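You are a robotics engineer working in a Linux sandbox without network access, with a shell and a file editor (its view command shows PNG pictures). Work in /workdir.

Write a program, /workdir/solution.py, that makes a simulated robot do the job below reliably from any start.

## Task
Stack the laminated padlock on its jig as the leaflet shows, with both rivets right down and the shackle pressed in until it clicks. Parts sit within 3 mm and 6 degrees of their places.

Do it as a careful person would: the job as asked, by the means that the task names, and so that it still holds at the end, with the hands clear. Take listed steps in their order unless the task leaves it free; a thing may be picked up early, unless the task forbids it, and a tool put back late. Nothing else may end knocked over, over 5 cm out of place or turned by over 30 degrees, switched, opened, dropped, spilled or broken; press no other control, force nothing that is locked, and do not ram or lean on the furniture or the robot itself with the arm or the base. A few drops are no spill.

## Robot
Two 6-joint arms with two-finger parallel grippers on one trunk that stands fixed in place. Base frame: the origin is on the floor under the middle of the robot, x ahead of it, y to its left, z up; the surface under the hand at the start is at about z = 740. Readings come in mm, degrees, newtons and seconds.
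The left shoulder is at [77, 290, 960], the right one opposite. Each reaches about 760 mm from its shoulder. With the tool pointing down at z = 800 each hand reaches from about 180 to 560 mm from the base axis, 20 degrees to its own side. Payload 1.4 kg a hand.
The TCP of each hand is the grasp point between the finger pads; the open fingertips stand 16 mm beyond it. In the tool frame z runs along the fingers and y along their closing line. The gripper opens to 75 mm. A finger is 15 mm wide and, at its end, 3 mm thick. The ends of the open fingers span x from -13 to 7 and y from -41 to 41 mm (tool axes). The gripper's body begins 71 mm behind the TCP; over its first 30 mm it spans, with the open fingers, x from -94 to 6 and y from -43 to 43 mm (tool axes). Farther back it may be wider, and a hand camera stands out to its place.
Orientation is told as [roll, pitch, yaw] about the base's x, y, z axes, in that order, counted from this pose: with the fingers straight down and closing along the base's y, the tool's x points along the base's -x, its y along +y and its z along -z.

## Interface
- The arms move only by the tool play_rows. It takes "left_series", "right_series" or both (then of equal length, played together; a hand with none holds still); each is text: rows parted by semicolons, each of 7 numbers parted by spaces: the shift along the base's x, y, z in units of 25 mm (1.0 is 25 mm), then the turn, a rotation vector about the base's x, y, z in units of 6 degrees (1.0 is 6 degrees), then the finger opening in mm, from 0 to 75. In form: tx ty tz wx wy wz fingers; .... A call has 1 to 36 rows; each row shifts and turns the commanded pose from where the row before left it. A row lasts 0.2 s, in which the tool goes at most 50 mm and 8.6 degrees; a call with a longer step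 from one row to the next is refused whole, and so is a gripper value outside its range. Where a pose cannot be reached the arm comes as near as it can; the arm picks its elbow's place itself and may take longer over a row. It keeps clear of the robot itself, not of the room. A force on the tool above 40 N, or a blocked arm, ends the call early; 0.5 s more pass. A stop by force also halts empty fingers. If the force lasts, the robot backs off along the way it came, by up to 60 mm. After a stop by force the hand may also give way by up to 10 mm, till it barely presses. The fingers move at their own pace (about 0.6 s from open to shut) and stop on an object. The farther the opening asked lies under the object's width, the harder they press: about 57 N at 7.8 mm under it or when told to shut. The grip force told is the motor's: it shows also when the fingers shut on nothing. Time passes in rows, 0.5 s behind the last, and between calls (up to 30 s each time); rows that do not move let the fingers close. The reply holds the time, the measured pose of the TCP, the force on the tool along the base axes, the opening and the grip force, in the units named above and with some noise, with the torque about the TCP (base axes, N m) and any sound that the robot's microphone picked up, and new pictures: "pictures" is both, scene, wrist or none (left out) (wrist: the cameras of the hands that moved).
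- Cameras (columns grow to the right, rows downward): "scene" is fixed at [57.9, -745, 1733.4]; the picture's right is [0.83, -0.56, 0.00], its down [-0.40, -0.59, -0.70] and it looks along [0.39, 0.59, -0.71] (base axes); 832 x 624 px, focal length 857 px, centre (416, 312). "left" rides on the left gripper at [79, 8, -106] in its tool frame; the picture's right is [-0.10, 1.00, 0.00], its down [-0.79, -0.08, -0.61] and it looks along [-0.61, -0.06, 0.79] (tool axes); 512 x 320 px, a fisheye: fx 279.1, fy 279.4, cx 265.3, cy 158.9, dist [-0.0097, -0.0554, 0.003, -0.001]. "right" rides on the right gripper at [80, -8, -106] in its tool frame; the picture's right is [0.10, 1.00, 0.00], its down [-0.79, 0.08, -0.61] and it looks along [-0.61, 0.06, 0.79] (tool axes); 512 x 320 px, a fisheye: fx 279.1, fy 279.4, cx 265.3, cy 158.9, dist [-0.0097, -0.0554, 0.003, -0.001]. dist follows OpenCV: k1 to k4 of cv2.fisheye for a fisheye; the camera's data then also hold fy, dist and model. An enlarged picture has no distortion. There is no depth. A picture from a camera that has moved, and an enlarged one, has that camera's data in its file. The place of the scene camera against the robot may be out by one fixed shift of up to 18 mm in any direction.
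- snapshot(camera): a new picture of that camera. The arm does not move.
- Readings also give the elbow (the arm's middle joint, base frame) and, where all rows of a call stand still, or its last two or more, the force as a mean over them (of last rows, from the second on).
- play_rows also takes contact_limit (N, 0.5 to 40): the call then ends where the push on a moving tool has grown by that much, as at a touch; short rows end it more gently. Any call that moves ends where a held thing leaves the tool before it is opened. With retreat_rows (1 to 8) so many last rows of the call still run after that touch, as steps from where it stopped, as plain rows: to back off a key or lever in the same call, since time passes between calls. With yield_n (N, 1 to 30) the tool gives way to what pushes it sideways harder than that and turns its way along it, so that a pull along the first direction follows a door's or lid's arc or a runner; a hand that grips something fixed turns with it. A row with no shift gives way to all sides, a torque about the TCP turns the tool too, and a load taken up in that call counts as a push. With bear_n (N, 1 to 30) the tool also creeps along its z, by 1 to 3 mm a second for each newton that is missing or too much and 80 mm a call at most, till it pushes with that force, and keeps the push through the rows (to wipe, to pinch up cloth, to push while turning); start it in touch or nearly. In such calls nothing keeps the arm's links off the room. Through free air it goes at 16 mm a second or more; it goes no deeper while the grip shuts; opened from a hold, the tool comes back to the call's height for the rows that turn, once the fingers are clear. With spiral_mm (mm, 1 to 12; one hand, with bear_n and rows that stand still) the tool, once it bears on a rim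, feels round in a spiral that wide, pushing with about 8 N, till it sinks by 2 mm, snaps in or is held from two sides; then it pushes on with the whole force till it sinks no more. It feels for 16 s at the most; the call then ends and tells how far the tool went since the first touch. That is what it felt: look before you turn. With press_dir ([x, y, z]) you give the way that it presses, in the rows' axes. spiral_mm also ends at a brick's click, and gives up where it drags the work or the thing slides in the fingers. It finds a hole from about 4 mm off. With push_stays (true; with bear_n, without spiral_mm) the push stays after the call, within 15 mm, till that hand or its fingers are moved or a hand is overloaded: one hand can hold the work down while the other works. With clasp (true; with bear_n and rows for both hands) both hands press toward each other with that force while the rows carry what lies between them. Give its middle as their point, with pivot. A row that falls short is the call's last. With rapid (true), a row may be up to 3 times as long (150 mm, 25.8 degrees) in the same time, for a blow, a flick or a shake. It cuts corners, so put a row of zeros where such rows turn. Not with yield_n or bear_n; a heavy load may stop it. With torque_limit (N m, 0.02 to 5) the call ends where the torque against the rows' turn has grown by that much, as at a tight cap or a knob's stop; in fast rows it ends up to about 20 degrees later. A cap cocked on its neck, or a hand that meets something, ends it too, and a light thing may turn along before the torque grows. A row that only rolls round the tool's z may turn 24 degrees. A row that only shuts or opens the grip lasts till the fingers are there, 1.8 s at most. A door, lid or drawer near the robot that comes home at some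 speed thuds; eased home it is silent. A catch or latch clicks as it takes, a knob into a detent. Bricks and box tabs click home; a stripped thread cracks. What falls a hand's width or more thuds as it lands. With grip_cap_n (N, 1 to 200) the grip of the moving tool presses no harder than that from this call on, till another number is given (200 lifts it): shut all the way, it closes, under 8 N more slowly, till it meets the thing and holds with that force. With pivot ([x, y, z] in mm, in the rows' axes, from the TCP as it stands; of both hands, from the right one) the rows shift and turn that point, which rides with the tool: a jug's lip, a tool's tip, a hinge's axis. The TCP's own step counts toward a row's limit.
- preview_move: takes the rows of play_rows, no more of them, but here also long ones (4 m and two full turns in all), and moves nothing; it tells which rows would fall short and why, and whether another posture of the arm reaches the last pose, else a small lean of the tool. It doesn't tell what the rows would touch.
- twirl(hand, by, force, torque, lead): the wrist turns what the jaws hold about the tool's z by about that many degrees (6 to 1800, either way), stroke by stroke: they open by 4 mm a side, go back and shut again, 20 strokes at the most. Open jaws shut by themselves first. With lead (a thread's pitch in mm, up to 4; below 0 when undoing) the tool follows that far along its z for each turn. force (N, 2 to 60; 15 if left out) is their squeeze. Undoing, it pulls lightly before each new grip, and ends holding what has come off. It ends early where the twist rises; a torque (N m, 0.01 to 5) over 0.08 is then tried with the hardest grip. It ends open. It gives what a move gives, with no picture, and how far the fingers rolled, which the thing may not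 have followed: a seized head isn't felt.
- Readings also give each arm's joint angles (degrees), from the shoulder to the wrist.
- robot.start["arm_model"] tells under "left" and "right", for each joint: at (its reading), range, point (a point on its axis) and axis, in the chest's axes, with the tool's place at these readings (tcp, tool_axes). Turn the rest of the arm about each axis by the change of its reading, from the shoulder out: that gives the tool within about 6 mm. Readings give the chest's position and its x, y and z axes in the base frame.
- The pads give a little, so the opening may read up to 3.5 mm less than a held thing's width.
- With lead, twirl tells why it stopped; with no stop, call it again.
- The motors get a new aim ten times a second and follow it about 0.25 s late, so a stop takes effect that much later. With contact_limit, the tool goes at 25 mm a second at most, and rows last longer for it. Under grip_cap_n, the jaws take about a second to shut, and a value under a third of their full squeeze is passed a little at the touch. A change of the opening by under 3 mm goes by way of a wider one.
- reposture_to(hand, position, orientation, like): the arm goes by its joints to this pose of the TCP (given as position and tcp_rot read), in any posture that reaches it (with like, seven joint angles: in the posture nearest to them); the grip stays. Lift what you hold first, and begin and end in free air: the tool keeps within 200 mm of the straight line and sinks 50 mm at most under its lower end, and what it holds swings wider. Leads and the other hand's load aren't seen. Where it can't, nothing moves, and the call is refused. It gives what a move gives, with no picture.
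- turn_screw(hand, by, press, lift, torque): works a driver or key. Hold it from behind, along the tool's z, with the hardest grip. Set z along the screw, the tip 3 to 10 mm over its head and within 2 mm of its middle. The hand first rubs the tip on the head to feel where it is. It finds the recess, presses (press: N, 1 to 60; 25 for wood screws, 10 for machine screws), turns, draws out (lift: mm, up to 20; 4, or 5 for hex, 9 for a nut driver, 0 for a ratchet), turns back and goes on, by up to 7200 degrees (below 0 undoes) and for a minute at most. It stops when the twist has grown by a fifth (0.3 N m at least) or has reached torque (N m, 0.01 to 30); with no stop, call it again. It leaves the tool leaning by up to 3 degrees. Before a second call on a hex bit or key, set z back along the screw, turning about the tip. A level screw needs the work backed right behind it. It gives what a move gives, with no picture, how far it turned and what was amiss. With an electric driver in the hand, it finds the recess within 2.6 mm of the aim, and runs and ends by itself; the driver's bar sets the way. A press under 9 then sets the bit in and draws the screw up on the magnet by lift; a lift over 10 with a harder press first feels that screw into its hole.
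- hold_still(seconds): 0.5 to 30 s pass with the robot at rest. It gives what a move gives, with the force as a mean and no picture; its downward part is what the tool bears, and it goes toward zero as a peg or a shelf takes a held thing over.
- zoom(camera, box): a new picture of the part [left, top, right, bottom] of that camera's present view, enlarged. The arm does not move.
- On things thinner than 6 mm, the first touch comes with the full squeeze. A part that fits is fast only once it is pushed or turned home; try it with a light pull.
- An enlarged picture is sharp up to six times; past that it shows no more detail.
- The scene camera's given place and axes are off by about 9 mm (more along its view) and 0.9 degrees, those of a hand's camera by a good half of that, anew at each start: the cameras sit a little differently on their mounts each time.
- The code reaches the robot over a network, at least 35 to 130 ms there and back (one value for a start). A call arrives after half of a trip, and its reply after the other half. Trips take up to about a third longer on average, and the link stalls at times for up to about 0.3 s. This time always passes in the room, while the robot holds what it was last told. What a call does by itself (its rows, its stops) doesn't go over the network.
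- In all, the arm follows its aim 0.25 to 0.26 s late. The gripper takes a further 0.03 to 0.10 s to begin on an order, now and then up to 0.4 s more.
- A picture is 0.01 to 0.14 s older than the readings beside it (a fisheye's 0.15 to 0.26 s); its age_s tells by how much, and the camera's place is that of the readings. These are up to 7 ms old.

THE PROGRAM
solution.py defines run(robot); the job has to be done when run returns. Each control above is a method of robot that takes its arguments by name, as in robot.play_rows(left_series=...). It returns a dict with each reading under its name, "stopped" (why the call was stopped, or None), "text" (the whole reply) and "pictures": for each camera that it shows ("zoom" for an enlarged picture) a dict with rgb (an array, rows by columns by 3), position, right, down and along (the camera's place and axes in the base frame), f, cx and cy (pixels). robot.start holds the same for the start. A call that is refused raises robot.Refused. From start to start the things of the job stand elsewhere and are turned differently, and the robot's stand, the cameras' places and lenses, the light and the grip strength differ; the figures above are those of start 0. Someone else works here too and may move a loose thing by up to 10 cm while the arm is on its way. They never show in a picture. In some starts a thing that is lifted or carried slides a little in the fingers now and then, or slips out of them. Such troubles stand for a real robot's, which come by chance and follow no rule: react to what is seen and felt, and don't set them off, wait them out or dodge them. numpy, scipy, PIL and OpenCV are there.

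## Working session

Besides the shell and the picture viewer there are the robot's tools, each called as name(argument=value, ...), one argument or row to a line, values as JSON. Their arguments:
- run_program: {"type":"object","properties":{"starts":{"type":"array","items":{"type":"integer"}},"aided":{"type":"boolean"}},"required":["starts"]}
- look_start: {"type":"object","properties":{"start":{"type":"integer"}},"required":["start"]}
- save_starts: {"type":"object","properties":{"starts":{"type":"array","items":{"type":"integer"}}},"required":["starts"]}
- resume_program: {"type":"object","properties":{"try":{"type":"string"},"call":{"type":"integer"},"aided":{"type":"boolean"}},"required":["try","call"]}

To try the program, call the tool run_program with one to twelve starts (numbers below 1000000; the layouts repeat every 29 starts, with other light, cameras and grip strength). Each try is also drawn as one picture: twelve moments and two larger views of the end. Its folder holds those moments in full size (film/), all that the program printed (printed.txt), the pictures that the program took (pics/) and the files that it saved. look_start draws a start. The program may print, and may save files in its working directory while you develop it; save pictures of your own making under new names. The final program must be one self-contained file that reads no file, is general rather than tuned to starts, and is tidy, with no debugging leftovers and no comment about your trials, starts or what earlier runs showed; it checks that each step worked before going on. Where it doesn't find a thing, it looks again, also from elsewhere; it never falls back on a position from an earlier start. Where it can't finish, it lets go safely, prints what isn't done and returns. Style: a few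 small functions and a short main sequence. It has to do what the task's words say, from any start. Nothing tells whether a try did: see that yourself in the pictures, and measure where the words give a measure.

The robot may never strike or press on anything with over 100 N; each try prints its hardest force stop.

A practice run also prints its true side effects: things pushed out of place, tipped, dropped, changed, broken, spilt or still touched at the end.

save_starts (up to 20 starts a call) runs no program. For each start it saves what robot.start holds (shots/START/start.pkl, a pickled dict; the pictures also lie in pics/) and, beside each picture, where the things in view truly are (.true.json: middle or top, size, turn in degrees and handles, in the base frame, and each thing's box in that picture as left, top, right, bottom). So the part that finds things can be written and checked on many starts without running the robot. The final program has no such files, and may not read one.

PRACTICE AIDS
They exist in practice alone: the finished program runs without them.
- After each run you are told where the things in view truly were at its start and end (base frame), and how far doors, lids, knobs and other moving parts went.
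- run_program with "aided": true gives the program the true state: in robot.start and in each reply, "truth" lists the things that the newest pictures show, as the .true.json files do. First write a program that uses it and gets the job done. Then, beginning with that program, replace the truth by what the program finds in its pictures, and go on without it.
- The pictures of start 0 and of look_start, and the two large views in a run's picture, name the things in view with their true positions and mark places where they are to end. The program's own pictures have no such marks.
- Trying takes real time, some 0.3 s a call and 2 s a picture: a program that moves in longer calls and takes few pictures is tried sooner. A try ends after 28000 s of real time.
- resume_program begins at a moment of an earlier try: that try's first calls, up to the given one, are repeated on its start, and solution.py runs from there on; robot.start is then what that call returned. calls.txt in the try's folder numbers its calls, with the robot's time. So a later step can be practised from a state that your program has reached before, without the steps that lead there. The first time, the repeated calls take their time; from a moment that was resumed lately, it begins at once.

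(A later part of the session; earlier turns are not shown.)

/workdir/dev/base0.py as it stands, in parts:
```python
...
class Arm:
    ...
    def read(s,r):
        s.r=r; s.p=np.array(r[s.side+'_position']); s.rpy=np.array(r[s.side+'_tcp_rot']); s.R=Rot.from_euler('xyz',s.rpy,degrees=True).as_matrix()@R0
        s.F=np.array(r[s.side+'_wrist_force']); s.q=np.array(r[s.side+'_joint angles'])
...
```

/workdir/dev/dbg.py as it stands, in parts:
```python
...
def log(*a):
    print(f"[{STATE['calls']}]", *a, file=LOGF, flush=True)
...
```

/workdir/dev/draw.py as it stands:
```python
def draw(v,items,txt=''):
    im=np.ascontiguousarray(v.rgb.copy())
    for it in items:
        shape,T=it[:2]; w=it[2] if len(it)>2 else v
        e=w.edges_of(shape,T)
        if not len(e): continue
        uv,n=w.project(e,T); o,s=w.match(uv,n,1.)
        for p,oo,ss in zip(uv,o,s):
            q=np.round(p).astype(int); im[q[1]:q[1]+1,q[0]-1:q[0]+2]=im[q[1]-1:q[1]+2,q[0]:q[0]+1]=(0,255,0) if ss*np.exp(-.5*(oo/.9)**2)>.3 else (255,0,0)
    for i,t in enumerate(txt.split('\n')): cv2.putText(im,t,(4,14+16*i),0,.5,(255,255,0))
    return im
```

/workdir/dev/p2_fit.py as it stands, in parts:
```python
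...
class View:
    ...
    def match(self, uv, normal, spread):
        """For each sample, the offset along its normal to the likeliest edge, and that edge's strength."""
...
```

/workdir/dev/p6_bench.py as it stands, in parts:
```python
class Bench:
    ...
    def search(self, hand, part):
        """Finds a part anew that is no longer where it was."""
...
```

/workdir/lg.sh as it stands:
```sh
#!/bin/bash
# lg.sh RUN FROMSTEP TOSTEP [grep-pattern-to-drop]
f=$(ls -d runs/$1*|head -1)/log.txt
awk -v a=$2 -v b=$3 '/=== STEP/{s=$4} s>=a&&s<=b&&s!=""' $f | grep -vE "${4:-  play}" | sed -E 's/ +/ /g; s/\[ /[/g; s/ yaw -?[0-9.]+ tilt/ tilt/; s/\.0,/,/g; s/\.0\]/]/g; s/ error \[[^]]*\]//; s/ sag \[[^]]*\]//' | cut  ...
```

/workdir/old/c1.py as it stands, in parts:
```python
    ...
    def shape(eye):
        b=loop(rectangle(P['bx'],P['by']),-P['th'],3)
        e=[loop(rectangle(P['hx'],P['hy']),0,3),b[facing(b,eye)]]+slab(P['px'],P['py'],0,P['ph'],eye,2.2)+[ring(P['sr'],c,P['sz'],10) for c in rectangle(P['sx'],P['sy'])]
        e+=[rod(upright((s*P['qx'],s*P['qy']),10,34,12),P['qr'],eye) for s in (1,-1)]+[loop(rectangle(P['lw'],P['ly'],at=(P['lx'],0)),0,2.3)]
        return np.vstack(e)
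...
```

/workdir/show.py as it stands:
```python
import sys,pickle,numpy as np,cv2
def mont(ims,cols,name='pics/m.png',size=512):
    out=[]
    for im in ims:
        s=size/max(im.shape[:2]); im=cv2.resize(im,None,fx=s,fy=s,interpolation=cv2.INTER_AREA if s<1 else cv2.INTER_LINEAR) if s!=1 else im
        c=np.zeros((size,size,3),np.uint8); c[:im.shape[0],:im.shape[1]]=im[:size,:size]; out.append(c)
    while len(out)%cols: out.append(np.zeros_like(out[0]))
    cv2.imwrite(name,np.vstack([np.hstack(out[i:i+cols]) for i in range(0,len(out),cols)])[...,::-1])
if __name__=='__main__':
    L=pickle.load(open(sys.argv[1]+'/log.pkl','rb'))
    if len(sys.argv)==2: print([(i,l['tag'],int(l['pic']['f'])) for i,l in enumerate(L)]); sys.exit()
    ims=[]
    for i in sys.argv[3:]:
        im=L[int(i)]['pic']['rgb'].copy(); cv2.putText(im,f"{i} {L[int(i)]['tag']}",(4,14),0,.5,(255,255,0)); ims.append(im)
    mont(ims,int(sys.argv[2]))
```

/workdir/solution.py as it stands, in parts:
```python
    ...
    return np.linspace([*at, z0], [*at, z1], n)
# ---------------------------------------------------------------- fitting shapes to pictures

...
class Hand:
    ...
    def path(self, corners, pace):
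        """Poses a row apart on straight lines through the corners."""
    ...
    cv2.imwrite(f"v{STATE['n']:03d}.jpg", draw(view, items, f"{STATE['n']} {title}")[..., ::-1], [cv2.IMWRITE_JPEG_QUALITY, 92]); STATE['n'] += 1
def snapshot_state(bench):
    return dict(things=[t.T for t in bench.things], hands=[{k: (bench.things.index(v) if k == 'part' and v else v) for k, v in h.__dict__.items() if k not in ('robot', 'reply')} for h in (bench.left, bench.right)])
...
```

```bash
cd /workdir && for f in runs/018*/log.txt; do sed -i -E "s/SOUND +\[.*joints allow[^]]*\]//" $f; done; for s in 0 1 2 4 5 7; do echo "-- $s"; grep -E "TROUBLE|press|SOUND" runs/018_start$s/log.txt | sed -E 's/ +/ /g' | cut -c1-260 | head -12; done | head -c 6000
```

```text
-- 0
[208] TROUBLE the lock cylinder is not seen where it should be
[234] TROUBLE the core plate is not seen where it should be
[368] TROUBLE the latch plate is not seen where it should be
[638] press 8 [498.30 -41.80 811.30] [0.1, -0.3, 6.8] None SOUND heard: snap ['left_mean force', 'right_mean force', "right joints allow a turn about the tool's z of", 'heard']
[639] press 14 [499.30 -41.60 809.90] [-2.2, -1.0, 10.6] None 
[640] press 20 [499.70 -41.50 808.70] [-3.9, -3.0, 17.2] None 
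[641] press 26 [500.20 -41.40 807.10] [-8.0, -4.2, 22.8] None 
[642] press 30 [500.60 -41.60 806.20] [-11.6, -5.3, 27.6] None 
[644] play r 5 read-aim [ -5.50 -1.07 -33.89 -1.43 0.29 0.24] F [-9.30 -2.30 16.20] open 54.0 SOUND heard: pop ["right joints allow a turn about the tool's z of", 'heard']
-- 1
[157] TROUBLE the core plate is not seen where it should be
[440] TROUBLE the rivet does not go in
[559] play r 3 read-aim [-1.67 0.73 0.24 -0.15 0.43 -0.15] F [ 0.30 -0.50 0.60] open 42.3 SOUND heard: snap ["right joints allow a turn about the tool's z of", 'heard']
[562] press 8 [505.50 -45.00 811.30] [2.0, 1.2, 6.5] None 
[563] press 14 [505.30 -45.30 810.20] [-2.7, -0.6, 10.1] None 
[564] press 20 [505.20 -45.00 809.20] [-4.6, -1.6, 16.7] None 
[565] press 26 [505.40 -45.20 808.10] [-7.1, -2.9, 22.7] None 
[566] press 30 [505.50 -45.20 807.30] [-10.2, -4.7, 26.9] None 
[568] TROUBLE the right arm was stopped (None)
[569] play r 13 read-aim [ 1.37 -1.89 -41.41 0.24 1.63 -0.10] F [0.50 1.30 0.30] open 52.0 SOUND heard: pop ["right joints allow a turn about the tool's z of", 'heard']
-- 2
[353] TROUBLE the rivet is not seen where it should be
[372] play r 4 read-aim [ 1.59 1.21 8.05 0.35 -0.12 0.01] F [0.60 2.20 1.60] open 42.1 SOUND heard: snap ["right joints allow a turn about the tool's z of", 'heard']
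[373] press 8 [505.70 -46.90 808.50] [1.6, 1.6, 7.0] None 
[374] press 14 [505.70 -46.80 807.60] [-1.2, 0.2, 11.8] None 
[375] press 20 [505.70 -46.80 806.70] [-3.0, -0.8, 17.8] None 
[376] press 26 [505.80 -46.40 805.80] [-4.6, -1.9, 22.1] None 
[377] press 30 [506.00 -46.50 804.80] [-7.4, -5.0, 27.3] None 
[379] play r 6 read-aim [ 2.29 0.08 -39.04 -0.22 -0.50 -0.15] F [-2.50 0.30 14.10] open 52.3 SOUND heard: pop ["right joints allow a turn about the tool's z of", 'heard']
-- 4
[452] press 8 [500.90 -39.00 810.30] [-2.6, -0.7, 6.2] None SOUND heard: snap ['left_mean force', 'right_mean force', "right joints allow a turn about the tool's z of", 'heard']
[453] press 14 [501.00 -38.70 809.20] [-2.6, -0.4, 12.0] None 
[454] press 20 [501.90 -38.70 808.00] [-4.2, -0.5, 17.9] None 
[455] press 26 [502.00 -38.40 806.70] [-7.6, -2.6, 23.4] None 
[456] press 30 [502.30 -38.40 805.30] [-9.7, -4.6, 27.2] None 
[457] play r 3 read-aim [-1.40 0.40 1.80 -0.82 0.07 -0.06] F [0.70 1.00 1.70] open 52.5 stopped in row 1 (right hand): the force on the tool passed its limit at 40 N (the readings are from after the stop); the commanded pose is now the measured one SOUND heard
[457] TROUBLE the right arm was stopped (stopped in row 1 (right hand): the force on the tool passed its limit at 40 N (the readings are from after the stop); the commanded pose is now the measured one)
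[458] play r 13 read-aim [ 5.00 1.85 -7.68 0.85 -0.69 -0.26] F [-0.40 0.60 0.50] open 52.5 SOUND stops so far: 1, the hardest at 40 N ["right joints allow a turn about the tool's z of", 'stops so far']
-- 5
[172] TROUBLE the core plate is not seen where it should be
[190] TROUBLE the core plate is not seen where it should be
[261] TROUBLE the latch plate is not seen where it should be
[291] TROUBLE the latch plate is not seen where it should be
[294] TROUBLE the latch plate is not seen where it should be
[297] TROUBLE the latch plate is not seen where it should be
-- 7
[123] TROUBLE the core plate is not seen where it should be
[163] TROUBLE the core plate is not seen where it should be
[245] TROUBLE the latch plate is not seen where it should be
[252] TROUBLE the latch plate is not seen where it should be
[259] TROUBLE the latch plate is not seen where it should be
[262] TROUBLE the latch plate is not seen where it should be
```

```bash
cd /workdir && cat > rec.py <<'EOF'
import pickle,sys,glob,numpy as np
def load(run):
    return pickle.load(open(glob.glob(f'runs/{run}*')[0]+'/record.pkl','rb'))
if __name__=='__main__':
    R,S=load(sys.argv[1]); a,b=int(sys.argv[2]),int(sys.argv[3]); side=sys.argv[4]; name=sys.argv[5] if len(sys.argv)>5 else None
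    for i,(n,k,r) in enumerate(R,1):
        if a<=i<=b:
            tr=r.get('truth'); tr=(tr['things'] if isinstance(tr,dict) else tr) or []
            t=[(x['centre'],x['tilt'],x['foot_top_z']) for x in tr if x['name']==name]
            print(i,n,r.get(side+'_position'),r.get(side+'_wrist_force'),r.get(side+'_opening'),r.get('heard',''),t if n=='zoom' else '')
EOF
python rec.py 018_start0 630 646 right shackle; python rec.py 018_start2 369 381 right shackle; python - <<'EOF'
from rec import load
R,S=load('018_start0'); print(R[637][2]['text'][-700:]); print([t for t in R[633][2]['truth'] if t['name']=='shackle'] if isinstance(R[633][2]['truth'],list) else R[633][2]['truth'].keys())
EOF
```

```text
630 play_rows [494.0, -43.5, 837.7] [-4.0, -3.3, -0.8] 42.6  
631 zoom None None None  [([501.0, -48.0, 819.0], 1, [786.0, 852.0])]
632 play_rows [494.7, -42.3, 837.1] [-2.9, -1.9, 0.8] 42.6  
633 play_rows [495.7, -41.6, 834.6] [-0.9, -1.3, 0.7] 42.6  
634 zoom None None None  [([503.0, -47.0, 816.0], 2, [783.0, 849.0])]
635 play_rows [496.3, -41.4, 832.4] [-1.0, -0.5, -0.3] 42.6  
636 play_rows [497.8, -42.6, 818.2] [-1.5, -0.8, -0.1] 42.6  
637 play_rows [497.6, -42.2, 813.0] [-0.9, -0.4, 0.3] 42.6  
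638 play_rows [498.3, -41.8, 811.3] [0.1, -0.3, 6.8] 42.6 snap 
639 play_rows [499.3, -41.6, 809.9] [-2.2, -1.0, 10.6] 42.6  
640 play_rows [499.7, -41.5, 808.7] [-3.9, -3.0, 17.2] 42.3  
641 play_rows [500.2, -41.4, 807.1] [-8.0, -4.2, 22.8] 42.3  
642 play_rows [500.6, -41.6, 806.2] [-11.6, -5.3, 27.6] 42.3  
643 play_rows [505.9, -38.0, 800.1] [-7.9, -1.4, 23.9] 53.8  
644 play_rows [505.6, -37.8, 801.4] [-9.3, -2.3, 16.2] 54.0 pop 
645 zoom None None None  [([506.0, -46.0, 794.0], 0, [762.0, 827.0])]
646 play_rows [361.0, -216.9, 829.0] [1.1, 0.6, -0.2] 52.6  
369 zoom None None None  [([506.0, -46.0, 817.0], 1, [785.0, 850.0])]
370 play_rows [506.3, -47.3, 830.7] [0.9, 1.7, 0.1] 42.1  
371 play_rows [506.2, -46.6, 820.5] [-0.1, -0.2, -0.4] 42.1  
372 play_rows [505.7, -47.1, 809.0] [0.6, 2.2, 1.6] 42.1 snap 
373 play_rows [505.7, -46.9, 808.5] [1.6, 1.6, 7.0] 42.1  
374 play_rows [505.7, -46.8, 807.6] [-1.2, 0.2, 11.8] 42.1  
375 play_rows [505.7, -46.8, 806.7] [-3.0, -0.8, 17.8] 42.1  
376 play_rows [505.8, -46.4, 805.8] [-4.6, -1.9, 22.1] 42.1  
377 play_rows [506.0, -46.5, 804.8] [-7.4, -5.0, 27.3] 42.1  
378 play_rows [504.5, -46.8, 808.7] [-1.7, -1.3, 0.0] 52.2  
379 play_rows [508.5, -45.2, 802.2] [-2.5, 0.3, 14.1] 52.3 pop 
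380 zoom None None None  [([506.0, -48.0, 793.0], 3, [759.0, 826.0])]
381 play_rows [384.4, -233.3, 817.8] [2.0, 0.9, 0.4] 51.8  
[0.64, -0.16, -0.14]
left_moment: [0.01, -0.02, 0.01]
left_opening: 73.4
left_gripper_force: 0.0
left_joint angles: [10.4, 6.3, 0.0, 114.1, 43.1, 89.5, 11.3]
left_elbow: [107.7, 291.2, 1223.0]
right_position: [498.3, -41.8, 811.3]
right_tcp_rot: [2.7, -22.2, -1.0]
right_wrist_force: [0.1, -0.3, 6.8]
right_mean force: [-0.78, -0.6, 5.25]
right_moment: [0.09, 0.15, -0.02]
right_opening: 42.6
right_gripper_force: 56.6
right_joint angles: [31.1, 49.5, 0.0, 72.9, 37.1, 99.3, 29.9]
right_elbow: [246.8, -186.4, 1132.7]
right joints allow a turn about the tool's z of: [90.0, -150.0]
chest position: [-0.3, -0.0, 959.9]
chest axes: [[1.0, 0.0, 0.0002], [0.0, 1.0, 0.0], [-0.0002, 0.0, 1.0]]
heard: snap
[{'name': 'shackle', 'centre': [503.0, -47.0, 816.0], 'size': [44.0, 10.0, 65.0], 'yaw': -91.0, 'tilt': 2, 'foot_top_z': [783.0, 849.0]}]
```

```bash
cd /workdir && cat v.py && python - <<'EOF'
import cv2,numpy as np
ims=[cv2.imread(f) for f in ['runs/018_start3/v000.jpg','runs/018_start3/v001.jpg','runs/018_start6/v015.jpg','runs/018_start6/v022.jpg']]
H=480
ims=[cv2.resize(i,(int(i.shape[1]*H/i.shape[0]),H),interpolation=cv2.INTER_AREA) for i in ims]
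rows=[np.hstack(ims[:2]),np.hstack(ims[2:])]; W=max(r.shape[1] for r in rows)
cv2.imwrite('pics/m.png',np.vstack([np.pad(r,((0,0),(0,W-r.shape[1]),(0,0))) for r in rows]))
EOF
```

```text
import sys,cv2,glob,numpy as np
from show import mont
run=glob.glob(f'runs/{sys.argv[1]}*')[0]; idx=[]
for a in sys.argv[3:]:
    idx+=list(range(int(a.split('-')[0]),int(a.split('-')[-1])+1))
ims=[cv2.imread(f'{run}/v{i:03d}.jpg') for i in idx]; ims=[i[...,::-1] for i in ims if i is not None]
mont(ims,int(sys.argv[2]),size=min(700,2000//int(sys.argv[2])))
```

View /workdir/pics/m.png

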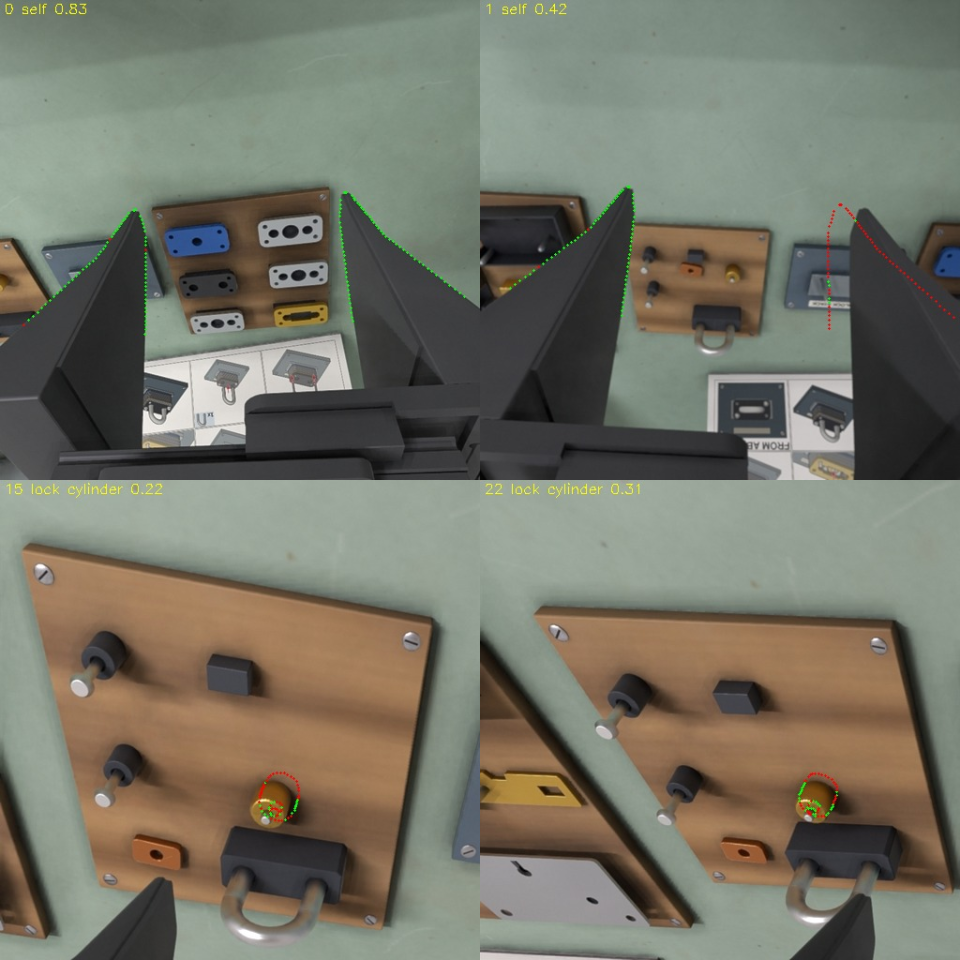

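```bash
cd /workdir && ls runs/018_start5/pics | head -4; for x in "0 208" "0 234" "0 368" "1 157" "5 172" "5 190" "5 261" "7 123" "7 163" "7 245" "2 353"; do set -- $x; echo "-- $1"; grep -E "^\[$2\]" runs/018_start$1/log.txt | grep -vE "creep|TROUBLE|guide" | sed -E 's/ +/ /g; s/\[ /[/g; s/ error .*//; s/ yaw -?[0-9.]+ tilt/ tilt/; s/ z \[.*//' | cut -c1-130; done | head -c 6000
```

```text
000_left.json
000_left.png
000_right.json
000_right.png
-- 0
[208] refit lock cylinder 0.42 [-0.04 -0.05 -0.09 0.03 0.10 -0.00] 0.46 [0.07 -0.01 -0.28 0.30 1.68 -0.00]
[208] locate 0.67 doubt 1.4 [0.01 -0.22 0.64 0.17 -0.05 0.17]
[208] PIC 48 lock cylinder at [0.70 0.39 0.71 -0.08 0.47 0.27] TRUE [506.0, -46.0, 771.0] tilt 1
-- 0
[234] locate 0.33 doubt 7.2 [-3.43 -1.51 -5.95 -0.80 -0.03 -0.10]
[234] refit core plate 0.09 [0.30 0.47 0.00 -0.02 -0.00 0.86] 0.91 [15.76 3.59 -1.95 0.99 -0.65 -0.10]
[234] PIC 56 core plate at [15.76 3.59 -1.95 0.99 -0.65 -0.10] TRUE [526.0, 166.0, 760.0] tilt 0
-- 0
[368] locate 0.40 doubt 7.2 [-7.47 0.82 -3.39 -0.98 0.47 0.25]
[368] refit latch plate 0.14 [-1.20 1.73 -0.02 0.02 0.02 -1.21] 0.90 [16.63 0.65 -3.12 0.96 -0.32 -0.26]
[368] PIC 80 latch plate at [16.63 0.65 -3.12 0.96 -0.32 -0.26] TRUE [590.0, 166.0, 760.0] tilt 0
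-- 1
[157] locate 0.38 doubt 7.2 [6.97 -10.61 -2.15 -0.97 2.94 0.43]
[157] refit core plate 0.18 [-1.00 0.56 -0.01 0.01 -0.02 -1.00] 0.87 [0.48 10.28 -0.64 1.11 -2.18 -0.41]
[157] PIC 60 core plate at [0.48 10.28 -0.64 1.11 -2.18 -0.41] TRUE [526.0, 166.0, 760.0] tilt 0
-- 5
[172] locate 0.32 doubt 7.2 [-1.30 -3.08 -4.10 -0.94 -1.76 -0.09]
[172] refit core plate 0.11 [-1.10 0.39 -0.01 -0.00 -0.02 -0.06] 0.87 [13.33 5.70 -3.96 1.04 0.32 0.04]
[172] PIC 65 core plate at [13.33 5.70 -3.96 1.04 0.32 0.04] TRUE [461.0, 156.0, 760.0] tilt 0
-- 5
[190] refit core plate 0.78 [0.21 0.09 1.36 0.93 0.12 -0.27] 0.78 [0.15 0.10 1.39 0.97 0.15 -0.23]
[190] locate 0.41 doubt 7.2 [12.31 7.27 -3.68 0.84 -0.92 0.32]
[190] PIC 71 core plate at [-0.83 2.06 51.23 1.07 0.26 -0.32] TRUE [519.0, -38.0, 817.0] tilt 2
-- 5
[261] locate 0.38 doubt 7.2 [-1.92 1.60 -2.66 -0.68 0.83 0.32]
[261] refit latch plate 0.20 [-1.90 -0.57 -0.02 0.00 -0.06 -0.72] 0.87 [13.72 0.05 -3.61 0.81 0.74 0.07]
[261] PIC 89 latch plate at [13.72 0.05 -3.61 0.81 0.74 0.07] TRUE [590.0, 166.0, 760.0] tilt 0
-- 7
[123] locate 0.31 doubt 7.2 [1.18 -3.60 -4.04 -1.13 0.02 -0.05]
[123] refit core plate 0.16 [1.47 1.23 0.02 0.02 0.02 -1.19] 0.90 [11.25 6.93 -3.33 1.08 -0.93 -0.06]
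[123] PIC 43 core plate at [11.25 6.93 -3.33 1.08 -0.93 -0.06] TRUE [462.0, 166.0, 760.0] tilt 0
-- 7
[163] locate 0.42 doubt 7.2 [-2.53 -2.61 -3.89 -0.94 -0.95 -0.35]
[163] refit core plate 0.15 [2.83 2.15 0.03 0.02 0.03 -1.18] 0.89 [12.36 5.80 -3.67 1.15 -0.96 -0.12]
[163] PIC 55 core plate at [12.36 5.80 -3.67 1.15 -0.96 -0.12] TRUE [523.0, 165.0, 760.0] tilt 0
-- 7
[245] refit latch plate 0.78 [0.07 0.15 0.08 0.01 0.20 0.01] 0.78 [0.08 0.15 0.08 0.01 0.21 0.01]
[245] locate 0.35 doubt 7.2 [11.26 3.37 0.66 1.69 -0.02 -0.16]
[245] PIC 78 latch plate at [1.20 -0.18 47.12 -0.45 -0.68 -0.12] TRUE [520.0, -43.0, 823.0] tilt 2
-- 2
[353] locate 0.54 doubt 2.2 [0.15 -0.62 -0.99 -0.23 -0.05 -0.04]
[353] refit rivet 0.17 [0.85 1.37 0.01 -0.03 0.02 -0.00] 0.27 [-7.37 4.71 -0.83 -4.67 -7.10 0.01]
[353] PIC 104 rivet at [0.00 0.00 0.00 0.00 0.00 0.00] TRUE [497.0, -22.0, 773.0] tilt 0
[353] === STEP 10 cpu 39 t 296.9 374.9
[353] plan shackle cost 0.0 lean 20 yaw -0 54.4
```

```bash
cd /workdir && cat > gp.py <<'EOF'
import re,numpy as np,sys
from rec import load
np.set_printoptions(precision=1,suppress=True,linewidth=200)
def fixes(run):
    R,S=load(run); L=open(f'runs/{run}/log.txt').read().split('\n'); out={'left':[],'right':[]}; last={}; pend={}
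    ev=[]
    for l in L:
        m=re.match(r'\[(\d+)\]\s+locate ([\d.]+) doubt ([\d.]+) \[(.*?)\] error \[(.*?)\]',l)
        if m: ev.append((int(m[1]),float(m[2]),np.array(m[4].split(),float),np.array(m[5].split(),float)))
    for n,q,d,e in ev:
        side=R[n-1][1]['camera']
        r=[r for _,_,r in R[:n] if side+'_position' in r][-1]
        if side in pend and pend[side][1]>.5: out[side].append((pend[side][0],e,pend[side][2]))
        pend[side]=(np.r_[r[side+'_position'],r[side+'_tcp_rot']],q,n)
    return out
if __name__=='__main__':
    for s in (0,5):
        F=fixes(f'018_start{s}')
        for side in F:
            print(s,side); prev=None
            for x,e,n in F[side]:
                if prev is None or np.linalg.norm(x[:3]-prev[:3])>70: print('  ',n,x.round(0),e)
                prev=x
EOF
python gp.py | head -60
```

```text
Traceback (most recent call last):
  File "/workdir/gp.py", line 18, in <module>
    F=fixes(f'018_start{s}')
  File "/workdir/gp.py", line 11, in fixes
    side=R[n-1][1]['camera']
         ~~~~~~~~~^^^^^^^^^^
KeyError: 'camera'
```

```bash
cd /workdir && sed -i "s/side=R\[n-1\]\[1\]\['camera'\]/side=[k['camera'] for a,k,_ in R[:n] if a=='zoom'][-1]/" gp.py && python gp.py | head -48
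```

```text
0 left
   5 [427.  49. 951.  -0. -15.   0.] [ 6.5 -8.9 -4.7  2.6  1.   0. ]
   17 [457.  67. 810.  -3. -26.   5.] [ 4.8 -7.6 -3.6  3.2  1.4  0.2]
   35 [511. -50. 833.  -4. -26.   5.] [12.5 -3.2 -4.   3.6  1.4  0.4]
   70 [577.  69. 810.  -4. -26.   5.] [ 1.7 -2.9 -4.3  3.   1.8  0.2]
   93 [516. -55. 844.  -5. -29.   5.] [13.2 -4.2 -3.5  3.6  1.5  0.4]
   239 [416.  54. 959.  -4. -16.   1.] [  6.8 -10.8  -4.4   2.7   1.1  -0. ]
   244 [523. 165. 790.  -4. -28.   5.] [ 1.9 -6.7 -7.6  2.9  0.3  0.4]
   264 [510. -52. 834.  -3. -25.   4.] [ 8.8 -1.  -3.7  4.   2.2  0.2]
   317 [442. 155. 807.  -4. -26.   5.] [ -1.9 -13.1  -3.2   2.8   1.5  -0. ]
   336 [516. -46. 835.  -4. -27.   5.] [12.8 -3.1 -4.4  3.5  1.4  0.3]
   373 [412.  54. 950.  -3. -15.   1.] [  6.5 -10.3  -4.5   2.6   1.2  -0. ]
   380 [577. 168. 806.  -2. -30.   5.] [-4.7 -6.4 -4.6  2.8  1.6  0.3]
   401 [516. -51. 845.  -4. -32.   5.] [12.9 -3.6 -4.9  3.8  1.2  0.3]
   488 [522.  66. 790.  -4. -27.   5.] [ 7.4 -6.5 -7.3  3.2  0.8  0.2]
   498 [504. -50. 837.  -4. -26.   5.] [11.9 -4.7 -4.   3.8  1.1  0.5]
0 right
   9 [ 427. -130.  949.   -0.  -15.    0.] [ 18.9 -16.6   0.1  -2.9   0.7   3.4]
   188 [ 521. -180.  812.    4.  -21.   -5.] [20.6 -9.1 -1.  -2.4  1.4  3.2]
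   198 [491. -50. 814.   3. -20.  -1.] [ 13.7 -14.7  -0.9  -2.8   0.4   3.1]
   437 [ 484. -205.  807.    2.  -21.    3.] [ 22.6 -12.3  -1.2  -2.    1.2   3.2]
   454 [488. -42. 826.   3. -19.  -0.] [ 18.1 -15.1  -4.2  -2.3   1.4   3.6]
   523 [ 487. -253.  826.    3.  -21.   -5.] [ 25.  -10.5  -0.9  -2.2   1.5   3.1]
   544 [483. -14. 841.   2. -20.  -1.] [ 18.9 -17.9  -3.3  -1.7   1.9   3.8]
   575 [ 528. -247.  827.    2.  -23.   -5.] [24.2 -9.  -0.6 -2.   1.7  2.9]
   586 [499. -74. 861.   2. -22.  -1.] [ 20.8 -13.3  -3.6  -3.4   2.2   2.6]
   603 [ 562. -178.  866.    6.  -23.   -1.] [20.6 -7.3 -2.  -2.4  1.4  3. ]
   628 [495. -44. 843.   4. -23.  -1.] [ 19.1 -16.   -5.5  -2.5   1.8   3.5]
5 left
   5 [424.  47. 951.   0. -15.   0.] [ 5.4  0.6 -4.  -0.2  1.5 -0.1]
   12 [459.  68. 811.  -0. -31.   3.] [ 4.8  5.9 -3.1  0.7  1.8 -0.2]
   25 [507. -50. 836.  -1. -31.   3.] [13.8  9.2 -4.2  1.1  2.3  0. ]
   56 [576.  68. 810.  -2. -27.   3.] [ 4.3 10.5 -3.3  0.2  1.9 -0.2]
   79 [509. -59. 844.  -2. -29.   3.] [14.2  8.5 -4.4  0.9  2.3  0.1]
   177 [412.  40. 963.  -2. -18.   0.] [ 7.9  2.6 -2.8  0.1  1.8  0.1]
   179 [452. 150. 816.  -1. -33.   7.] [ 0.4  1.5 -1.9  0.1  1.6 -0.6]
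   202 [502. -54. 818.  -4. -31.   5.] [13.6  9.5 -5.4  1.1  1.9 -0.2]
   212 [508. 158. 808.  -2. -27.   4.] [ 0.2  3.8  0.4 -0.2  1.  -0.3]
   234 [516. -49. 833.  -1. -28.   4.] [13.8  9.  -5.   1.   2.   0.1]
   266 [412.  46. 948.  -0. -16.   0.] [ 7.8  1.5 -3.2 -0.   2.   0.1]
   268 [574. 172. 811.  -0. -32.   3.] [-3.   7.8 -2.4  0.1  1.3 -0.7]
5 right
   9 [ 425. -126.  950.    0.  -15.   -0.] [16.1 -3.8 -0.6 -1.3  1.5  4.2]
   99 [ 489. -155.  810.    2.  -21.   -5.] [19.4 -3.   0.8 -0.8  1.2  4. ]
   106 [496. -42. 820.   1. -20.  -2.] [13.5 -5.5 -2.4 -1.3  1.5  4.3]
```

```bash
cd /workdir && cat lib.py t4.py; ls runs/018*/seek*locate* | wc -l; ls runs/018_start5/pics | sed -n '5,12p'; cat runs/018_start5/pics/$(ls runs/018_start5/pics | grep zoom.json | head -1) | head -c 500; nproc
```

```text
import pickle,sys,time,glob
for f in ('p0_head','p1_geom','p2_fit','p3_shapes','p5_spot'): exec(open(f'dev/{f}.py').read())
from show import mont
np.set_printoptions(precision=2,suppress=True,linewidth=200)
exec(open('dev/draw.py').read())
exec(open('lib.py').read())
def load(fn):
    d=pickle.load(open(fn,'rb')); T=d['T']
    v=View(dict(rgb=d['rgb'],position=T[:3,3],right=T[:3,0],down=T[:3,1],along=T[:3,2],f=d['f'],cx=d['centre'][0]+.5,cy=d['centre'][1]+.5))
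    v.blockers=[(Solid(c,p),m) for c,p,m in d['blockers']]; E=d['edges']
    return v,(lambda eye:E),d['at'],np.array(d['give'],float),d['found']
if __name__=='__main__':
  v,sh,T,give,found=load('runs/015_start1/seek056_locate.pkl'); print(v.f,give)
  for g in [T]+guesses(v,sh,T,give,8):
    T1,q=fit([v],sh,g,give,(6,4,3,2,1.5,1,1),T); T2,q2=fit([v],sh,g,give,(3,2,1.5,1,1),T); print(between(T,g),'%.2f'%q,between(T,T1),'%.2f'%q2)
26
000_scene.json
000_scene.png
001_zoom.json
001_zoom.png
002_zoom.json
002_zoom.png
004_zoom.json
004_zoom.png
{"position": [185.1, 69.9, 1114.5], "right": [0.1014, 0.9948, -0.001], "down": [0.7827, -0.0792, 0.6173], "along": [0.6141, -0.0633, -0.7867], "f": 419.2, "cx": 252.2, "cy": 266.1, "age_s": 0.184}2
```

```bash
cd /workdir && python - <<'EOF'
import cv2,numpy as np
from show import mont
ims=[cv2.imread(f)[...,::-1] for f in ['runs/018_start0/v056.jpg','runs/018_start7/v078.jpg','runs/018_start5/v071.jpg','runs/018_start2/v103.jpg','runs/018_start2/v104.jpg','runs/018_start0/v048.jpg']]
mont(ims,3,size=560)
EOF
```

```text
(no output)
```

View /workdir/pics/m.png

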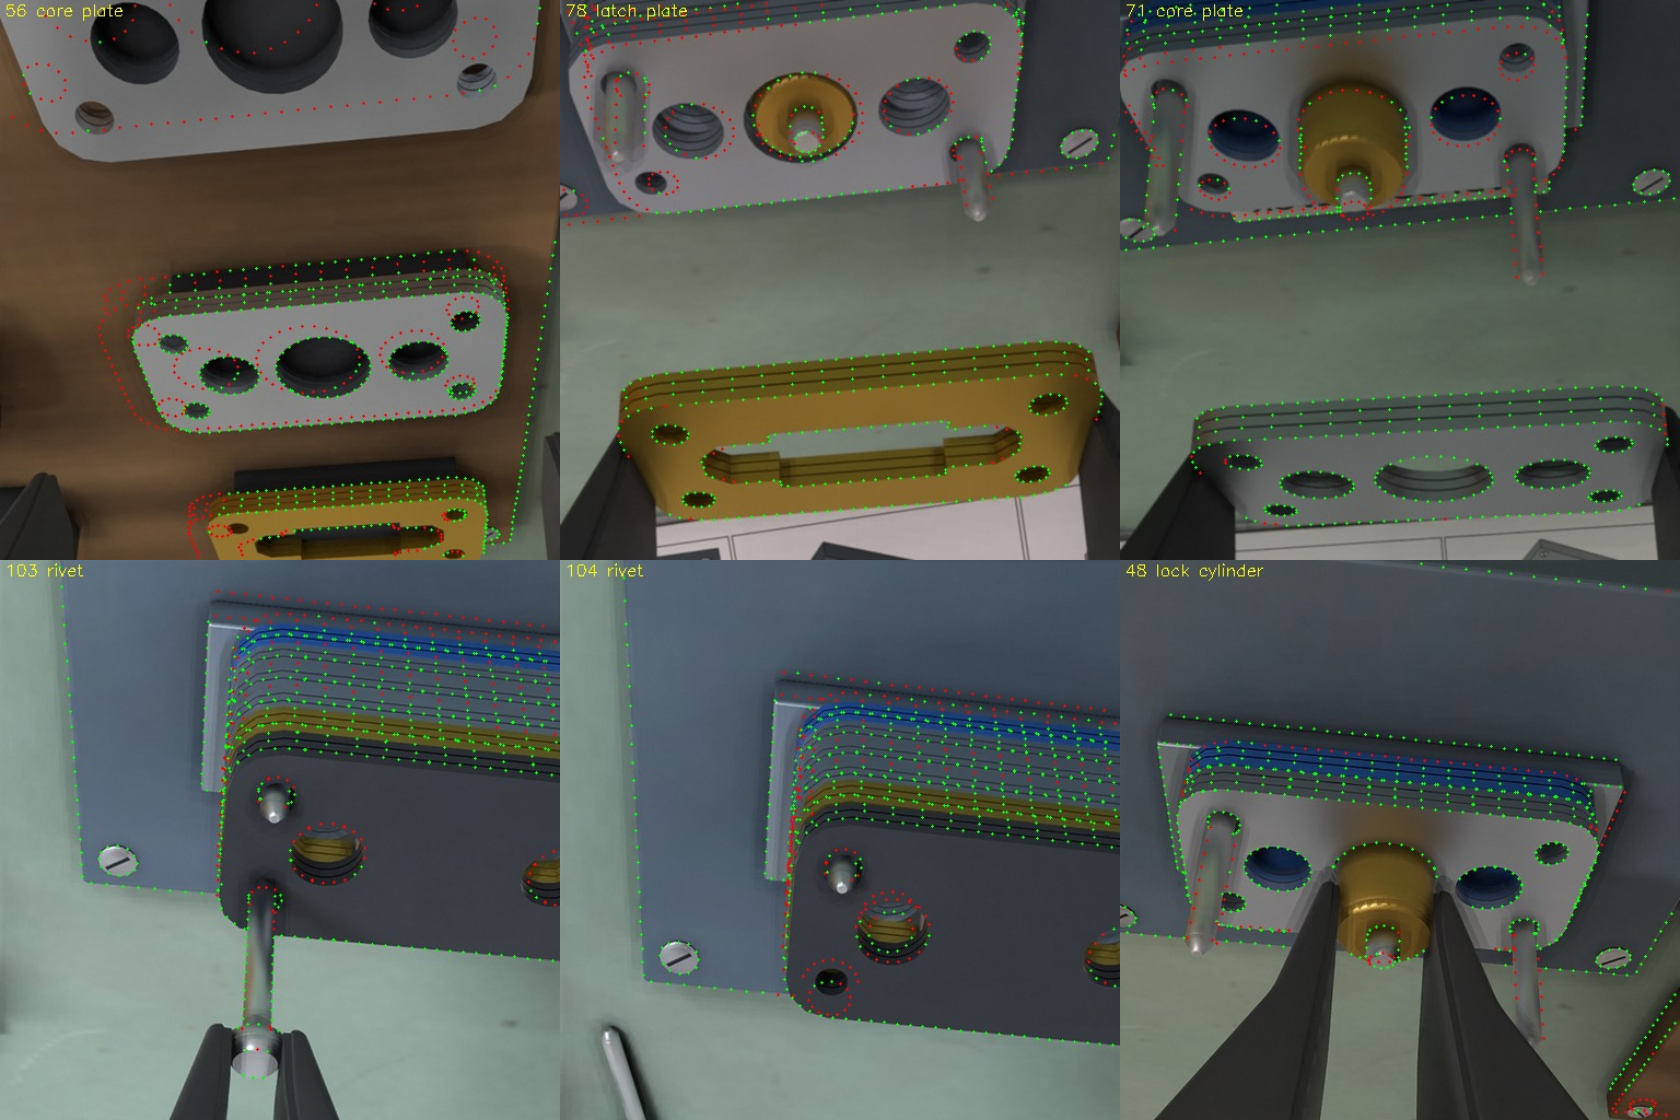

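```bash
cd /workdir && cat > st.py <<'EOF'
import re,sys,glob
for d in sorted(glob.glob(f'runs/{sys.argv[1]}*')):
    L=open(d+'/log.txt').read().split('\n'); k=None; out={}
    for l in L:
        m=re.search(r'=== STEP (\d+)',l)
        if m: k=int(m[1]); out[k]=''
        if k is None: continue
        if re.search(r' feed 0 ',l): out[k]+='f'
        if 'gripped' in l and 'TROUBLE' not in l: out[k]+='g'
        if 'TROUBLE' in l: out[k]+='!'
        if 'snap' in l: out[k]+='S'
        m=re.search(r'release at \[(.*?)\]',l)
        if m: out[k]+='(%.0f)'%float(m[1].split()[2])
    print(d[5:].replace('_start',':'),' '.join(f'{k}:{v}' for k,v in out.items()), '|', re.sub(r'\s+',' ',L[-2])[:30])
EOF
python st.py 018; ./lg.sh 018_start2 9 9 'creep|play|guide|refit|locate|settle' | tail -22 | cut -c1-120
```

```text
018:0 0:gf(-2) 1:gff(0) 2:gf!f(-0) 3:!gf(-1) 4:gf(-1) 5:!gf(0) 6:gf(2) 7:gf(-2) 8:gf(3) 9:gf(2) 10:gf(1)S | [646] END cpu 54
018:1 0:gf(5) 1:gf(2) 2:gf(-0) 3:gff(3) 4:!gf(2) 5:gf(6) 6:gf(1) 7:gf(1) 8:gfffff!f(4) 9:gf(4) 10:gffS(1)! | [569] END cpu 66
018:2 0:gf(2) 1:gf(0) 2:gf(0) 3:gf(2) 4:gf(1) 5:gff(3) 6:gf(2) 7:gf(2) 8:gf(5) 9:gf(25)! 10:gfS(-0) | [381] END cpu 43
018:3  | [7] END cpu 1
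018:4 0:gf(3) 1:gf(3) 2:gf(1) 3:gf(3) 4:gf(4) 5:gf(3) 6:gf(1) 7:gf(5) 8:gf(3) 9:gff(3) 10:gf(1)S! | [458] END cpu 50
018:5 0:gf(2) 1:gf(1) 2:gfff(1) 3:!g!f(1) 4:gf(0) 5:!g!!! | [298] END cpu 36
018:6  | [21] END cpu 10
018:7 0:gf(1) 1:gf(3) 2:gf(1) 3:!gf(1) 4:!gff(3) 5:g!!f!! | [263] END cpu 31
[324] === STEP 9 cpu 37 t 296.9 342.3
[324] plan rivet cost 0.0 lean 20 yaw 0 19.2
[326] PIC 98 rivet at [-0.04 0.01 0.00 -0.01 -0.00 0.00] TRUE [524, -255, 765] tilt 0 z [748, 782]
[329] PIC 99 rivet at [-0.02 0.01 0.00 -0.03 -0.00 -0.00] TRUE [524, -255, 765] tilt 0 z [748, 782]
[335] PIC 100 rivet at [-0.01 -0.01 0.00 -0.03 -0.00 -0.00] TRUE [524, -255, 765] tilt 0 z [748, 782]
[336] gripped 6.6 [-0.80 -0.39 -0.99 -0.11 -0.18 -0.07]
[338] PIC 101 rivet at [-0.87 1.38 57.25 0.00 0.27 0.67] TRUE [515, -71, 830] tilt 0 z [813, 847]
[339] feed 0 gap 14.0 [-1.08 -1.01 -43.98 -0.20 0.12 -0.07] lag [1.98 2.07 8.85]
[340] feed 1 gap 9.3 [0.29 -0.23 -39.27 -0.10 -0.08 -0.03] lag [1.50 2.02 7.64]
[342] PIC 102 rivet at [3.25 1.63 33.06 -0.29 -0.06 -0.35] TRUE [515, -71, 809] tilt 0 z [792, 825]
[342] feed 2 gap 3.1 [-3.26 -1.61 -33.06 0.29 0.06 0.30] lag [1.59 2.28 8.02]
[343] feed 3 gap -2.6 [0.03 0.37 -27.35 0.57 -0.45 0.40] lag [0.97 1.77 3.85]
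[345] PIC 103 rivet at [-0.55 -0.58 26.69 -0.91 0.73 -0.49] TRUE [512, -73, 803] tilt 0 z [786, 820]
[345] feed 4 gap -3.3 [0.57 0.57 -26.69 0.90 -0.74 0.51] lag [0.67 1.30 6.54]
[350] release at [0.86 0.64 25.46 0.22 -0.57 0.30]
[353] PIC 104 rivet at [0.00 0.00 0.00 0.00 0.00 0.00] TRUE [497, -22, 773] tilt 0 z [756, 790]
[353] TROUBLE the rivet is not seen where it should be
```

```bash
cd /workdir && cp solution.py old/sol018.py && cat > replay.py <<'EOF'
import sys,os,json,pickle,glob,cv2,numpy as np
def picture(d,n,name='zoom'):
    j=json.load(open(f'{d}/pics/{n:03d}_{name}.json')); j['rgb']=cv2.imread(f'{d}/pics/{n:03d}_{name}.png')[...,::-1].copy(); return j
class Fake:
    class Refused(Exception): pass
    def __init__(s,d,n=0):
        s.d=d; s.R,st=pickle.load(open(d+'/record.pkl','rb')); s.start=dict(st); s.n=n
        s.start['pictures']={c:picture(d,0,c) for c in ('left','right','scene')}
    def __getattr__(s,name):
        def call(**k):
            nm,_,r=s.R[s.n]; s.n+=1; assert nm==name,(s.n,nm,name); r=dict(r)
            if name=='zoom': r['pictures']={'zoom':picture(s.d,s.n)}
            return r
        return call
if __name__=='__main__':
    d=os.path.abspath(sys.argv[1]); G={}; src=open('old/sol018.py').read(); os.makedirs('/tmp/rp'+d[-1],exist_ok=True); os.chdir('/tmp/rp'+d[-1]); exec(src,G)
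    W=[]; B=G['Bench']; real=B.watch
    def watch(b,hand,part,goal,guide=None):
        W.append(dict(n=G['STATE']['calls'],state=G['copy'].deepcopy(G['snapshot_state'](b)),side=hand.side,part=b.things.index(part),goal=goal,guide=guide and b.things.index(guide)))
        return real(b,hand,part,goal,guide)
    B.watch=watch; G['show']=lambda *a:None
    f=Fake(d); G['run'](f); pickle.dump(W,open(d+'/watch.pkl','wb')); print(d,len(W),f.n,len(f.R))
EOF
(for s in 0 2 5; do python replay.py runs/018_start$s 2>&1 | tail -1; done) & (for s in 1 4 7; do python replay.py runs/018_start$s 2>&1| tail -1; done); wait
```

```text
/workdir/runs/018_start1 0 8 569
/workdir/runs/018_start0 0 8 646
/workdir/runs/018_start2 0 8 381
/workdir/runs/018_start4 0 8 458
/workdir/runs/018_start5 0 8 298
/workdir/runs/018_start7 0 8 263
```

```bash
cd /workdir && tail -12 /tmp/rp0/log.txt | cut -c1-160; head -14 runs/018_start0/log.txt | cut -c1-110; python -c "
from rec import load
R,S=load('018_start0'); print([r[0][:4] for r in R[:12]])"; ls runs/018_start0/pics | head -24 | tr '\n' ' '
```

```text
  File "<string>", line 732, in survey
  File "<string>", line 600, in look
  File "<string>", line 1049, in call
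  File "/workdir/replay.py", line 12, in call
    if name=='zoom': r['pictures']={'zoom':picture(s.d,s.n)}
                                           ~~~~~~~^^^^^^^^^
  File "/workdir/replay.py", line 3, in picture
    j=json.load(open(f'{d}/pics/{n:03d}_{name}.json')); j['rgb']=cv2.imread(f'{d}/pics/{n:03d}_{name}.png')[...,::-1].copy(); return j
                ~~~~^^^^^^^^^^^^^^^^^^^^^^^^^^^^^^^^^
FileNotFoundError: [Errno 2] No such file or directory: '/workdir/runs/018_start0/pics/008_zoom.json'

[7] END cpu 5
[1]   creep [ 0.00 -0.00  0.00]
[1] PIC 0 self 0.85 [ 0.91 -4.80  1.63 -0.11  0.26  0.13]
[2]   creep [-0.00  0.00  0.00]
[2] PIC 1 self 0.83 [ 2.12 -0.50 -4.20 -0.09 -0.00  0.00]
[3]   play l 7 read-aim [ 0.71  0.56  2.98 -0.40 -0.28 -0.04] F [ 3.20 -1.90  0.60] open 75.0  
[4]   creep [-0.13  0.09  0.78]
[4] PIC 2 jig 0.78 [518.13 -57.37 758.51  -2.73  -2.26   3.57]
[4] PIC 3 plate tray 0.83 [526.11 107.93 751.35   0.07   0.96   3.45]
[5]   creep [-0.30 -0.30  0.00]
[5]  locate 0.82 doubt 1.2 [ 1.68 -0.04 -0.15 -0.00 -0.34  0.05] error [ 4.80 -8.91 -4.58  2.62  1.38 -0.03]
[5] PIC 4 keyhole plate 0.83 [465.90  56.86 758.00   0.00  -0.00   3.41] 2 TRUE [462.0, 70.0, 760.0] yaw -90.0
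[5] PIC 5 core plate 0.84 [592.73  64.38 757.99  -0.00   0.00   3.50] 4 TRUE [590.0, 70.0, 760.0] yaw -90.0 ti
[5] PIC 6 core plate 0.80 [523.66 155.59 757.99  -0.00   0.00   3.50] 3 TRUE [526.0, 166.0, 760.0] yaw -90.0 t
[5] PIC 7 core plate 0.79 [460.24 151.77 757.98  -0.00   0.00   3.46] 2 TRUE [462.0, 166.0, 760.0] yaw -90.0 t
['zoom', 'zoom', 'play', 'zoom', 'zoom', 'play', 'play', 'zoom', 'zoom', 'play', 'play', 'zoom']
000_left.json 000_left.png 000_right.json 000_right.png 000_scene.json 000_scene.png 001_zoom.json 001_zoom.png 002_zoom.json 002_zoom.png 004_zoom.json 004_zoom.png 005_zoom.json 005_zoom.png 009_zoom.json 009_zoom.png 010_zoom.json 010_zoom.png 014_zoom.json 014_zoom.png 016_zoom.json 016_zoom.png 019_zoom.json 019_zoom.png 
```

```bash
cd /workdir && python - <<'EOF'
s=open('replay.py').read()
s=s.replace("s.n=n\n","s.n=n\n        s.idx=dict(zip([i for i,r in enumerate(s.R,1) if r[0]=='zoom'],sorted(int(os.path.basename(f).split('_')[0]) for f in glob.glob(d+'/pics/*_zoom.png'))))\n")
s=s.replace("picture(s.d,s.n)","picture(s.d,s.idx[s.n])")
open('replay.py','w').write(s)
EOF
ls runs/018_start0/pics/*zoom.png | wc -l; grep -c creep runs/018_start0/log.txt
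(for s in 0 2 5; do python replay.py runs/018_start$s 2>&1 | tail -1; done) & (for s in 1 4 7; do python replay.py runs/018_start$s 2>&1| tail -1; done); wait
```

```text
219
219
/workdir/runs/018_start0 121 646 646
/workdir/runs/018_start1 156 569 569
/workdir/runs/018_start2 95 381 381
/workdir/runs/018_start4 107 458 458
/workdir/runs/018_start5 78 298 298
/workdir/runs/018_start7 63 263 263
```

```bash
cd /workdir && python - <<'EOF'
import cv2,numpy as np
a=cv2.imread('runs/018_start0/v048.jpg'); print(a.shape)
import re
L=[l for l in open('runs/018_start4/log.txt') if 'PIC' in l and 'keyhole plate at' in l]; n=int(L[-2].split()[2]); b=cv2.imread(f'runs/018_start4/v{n:03d}.jpg'); print(n,b.shape)
h=lambda im:cv2.resize(im,None,fx=900/im.shape[1],fy=900/im.shape[1],interpolation=cv2.INTER_CUBIC)
cv2.imwrite('pics/m.png',np.hstack([h(a)[100:900],h(b)[:800]]))
EOF
```

```text
(512, 512, 3)
23 (512, 512, 3)
```

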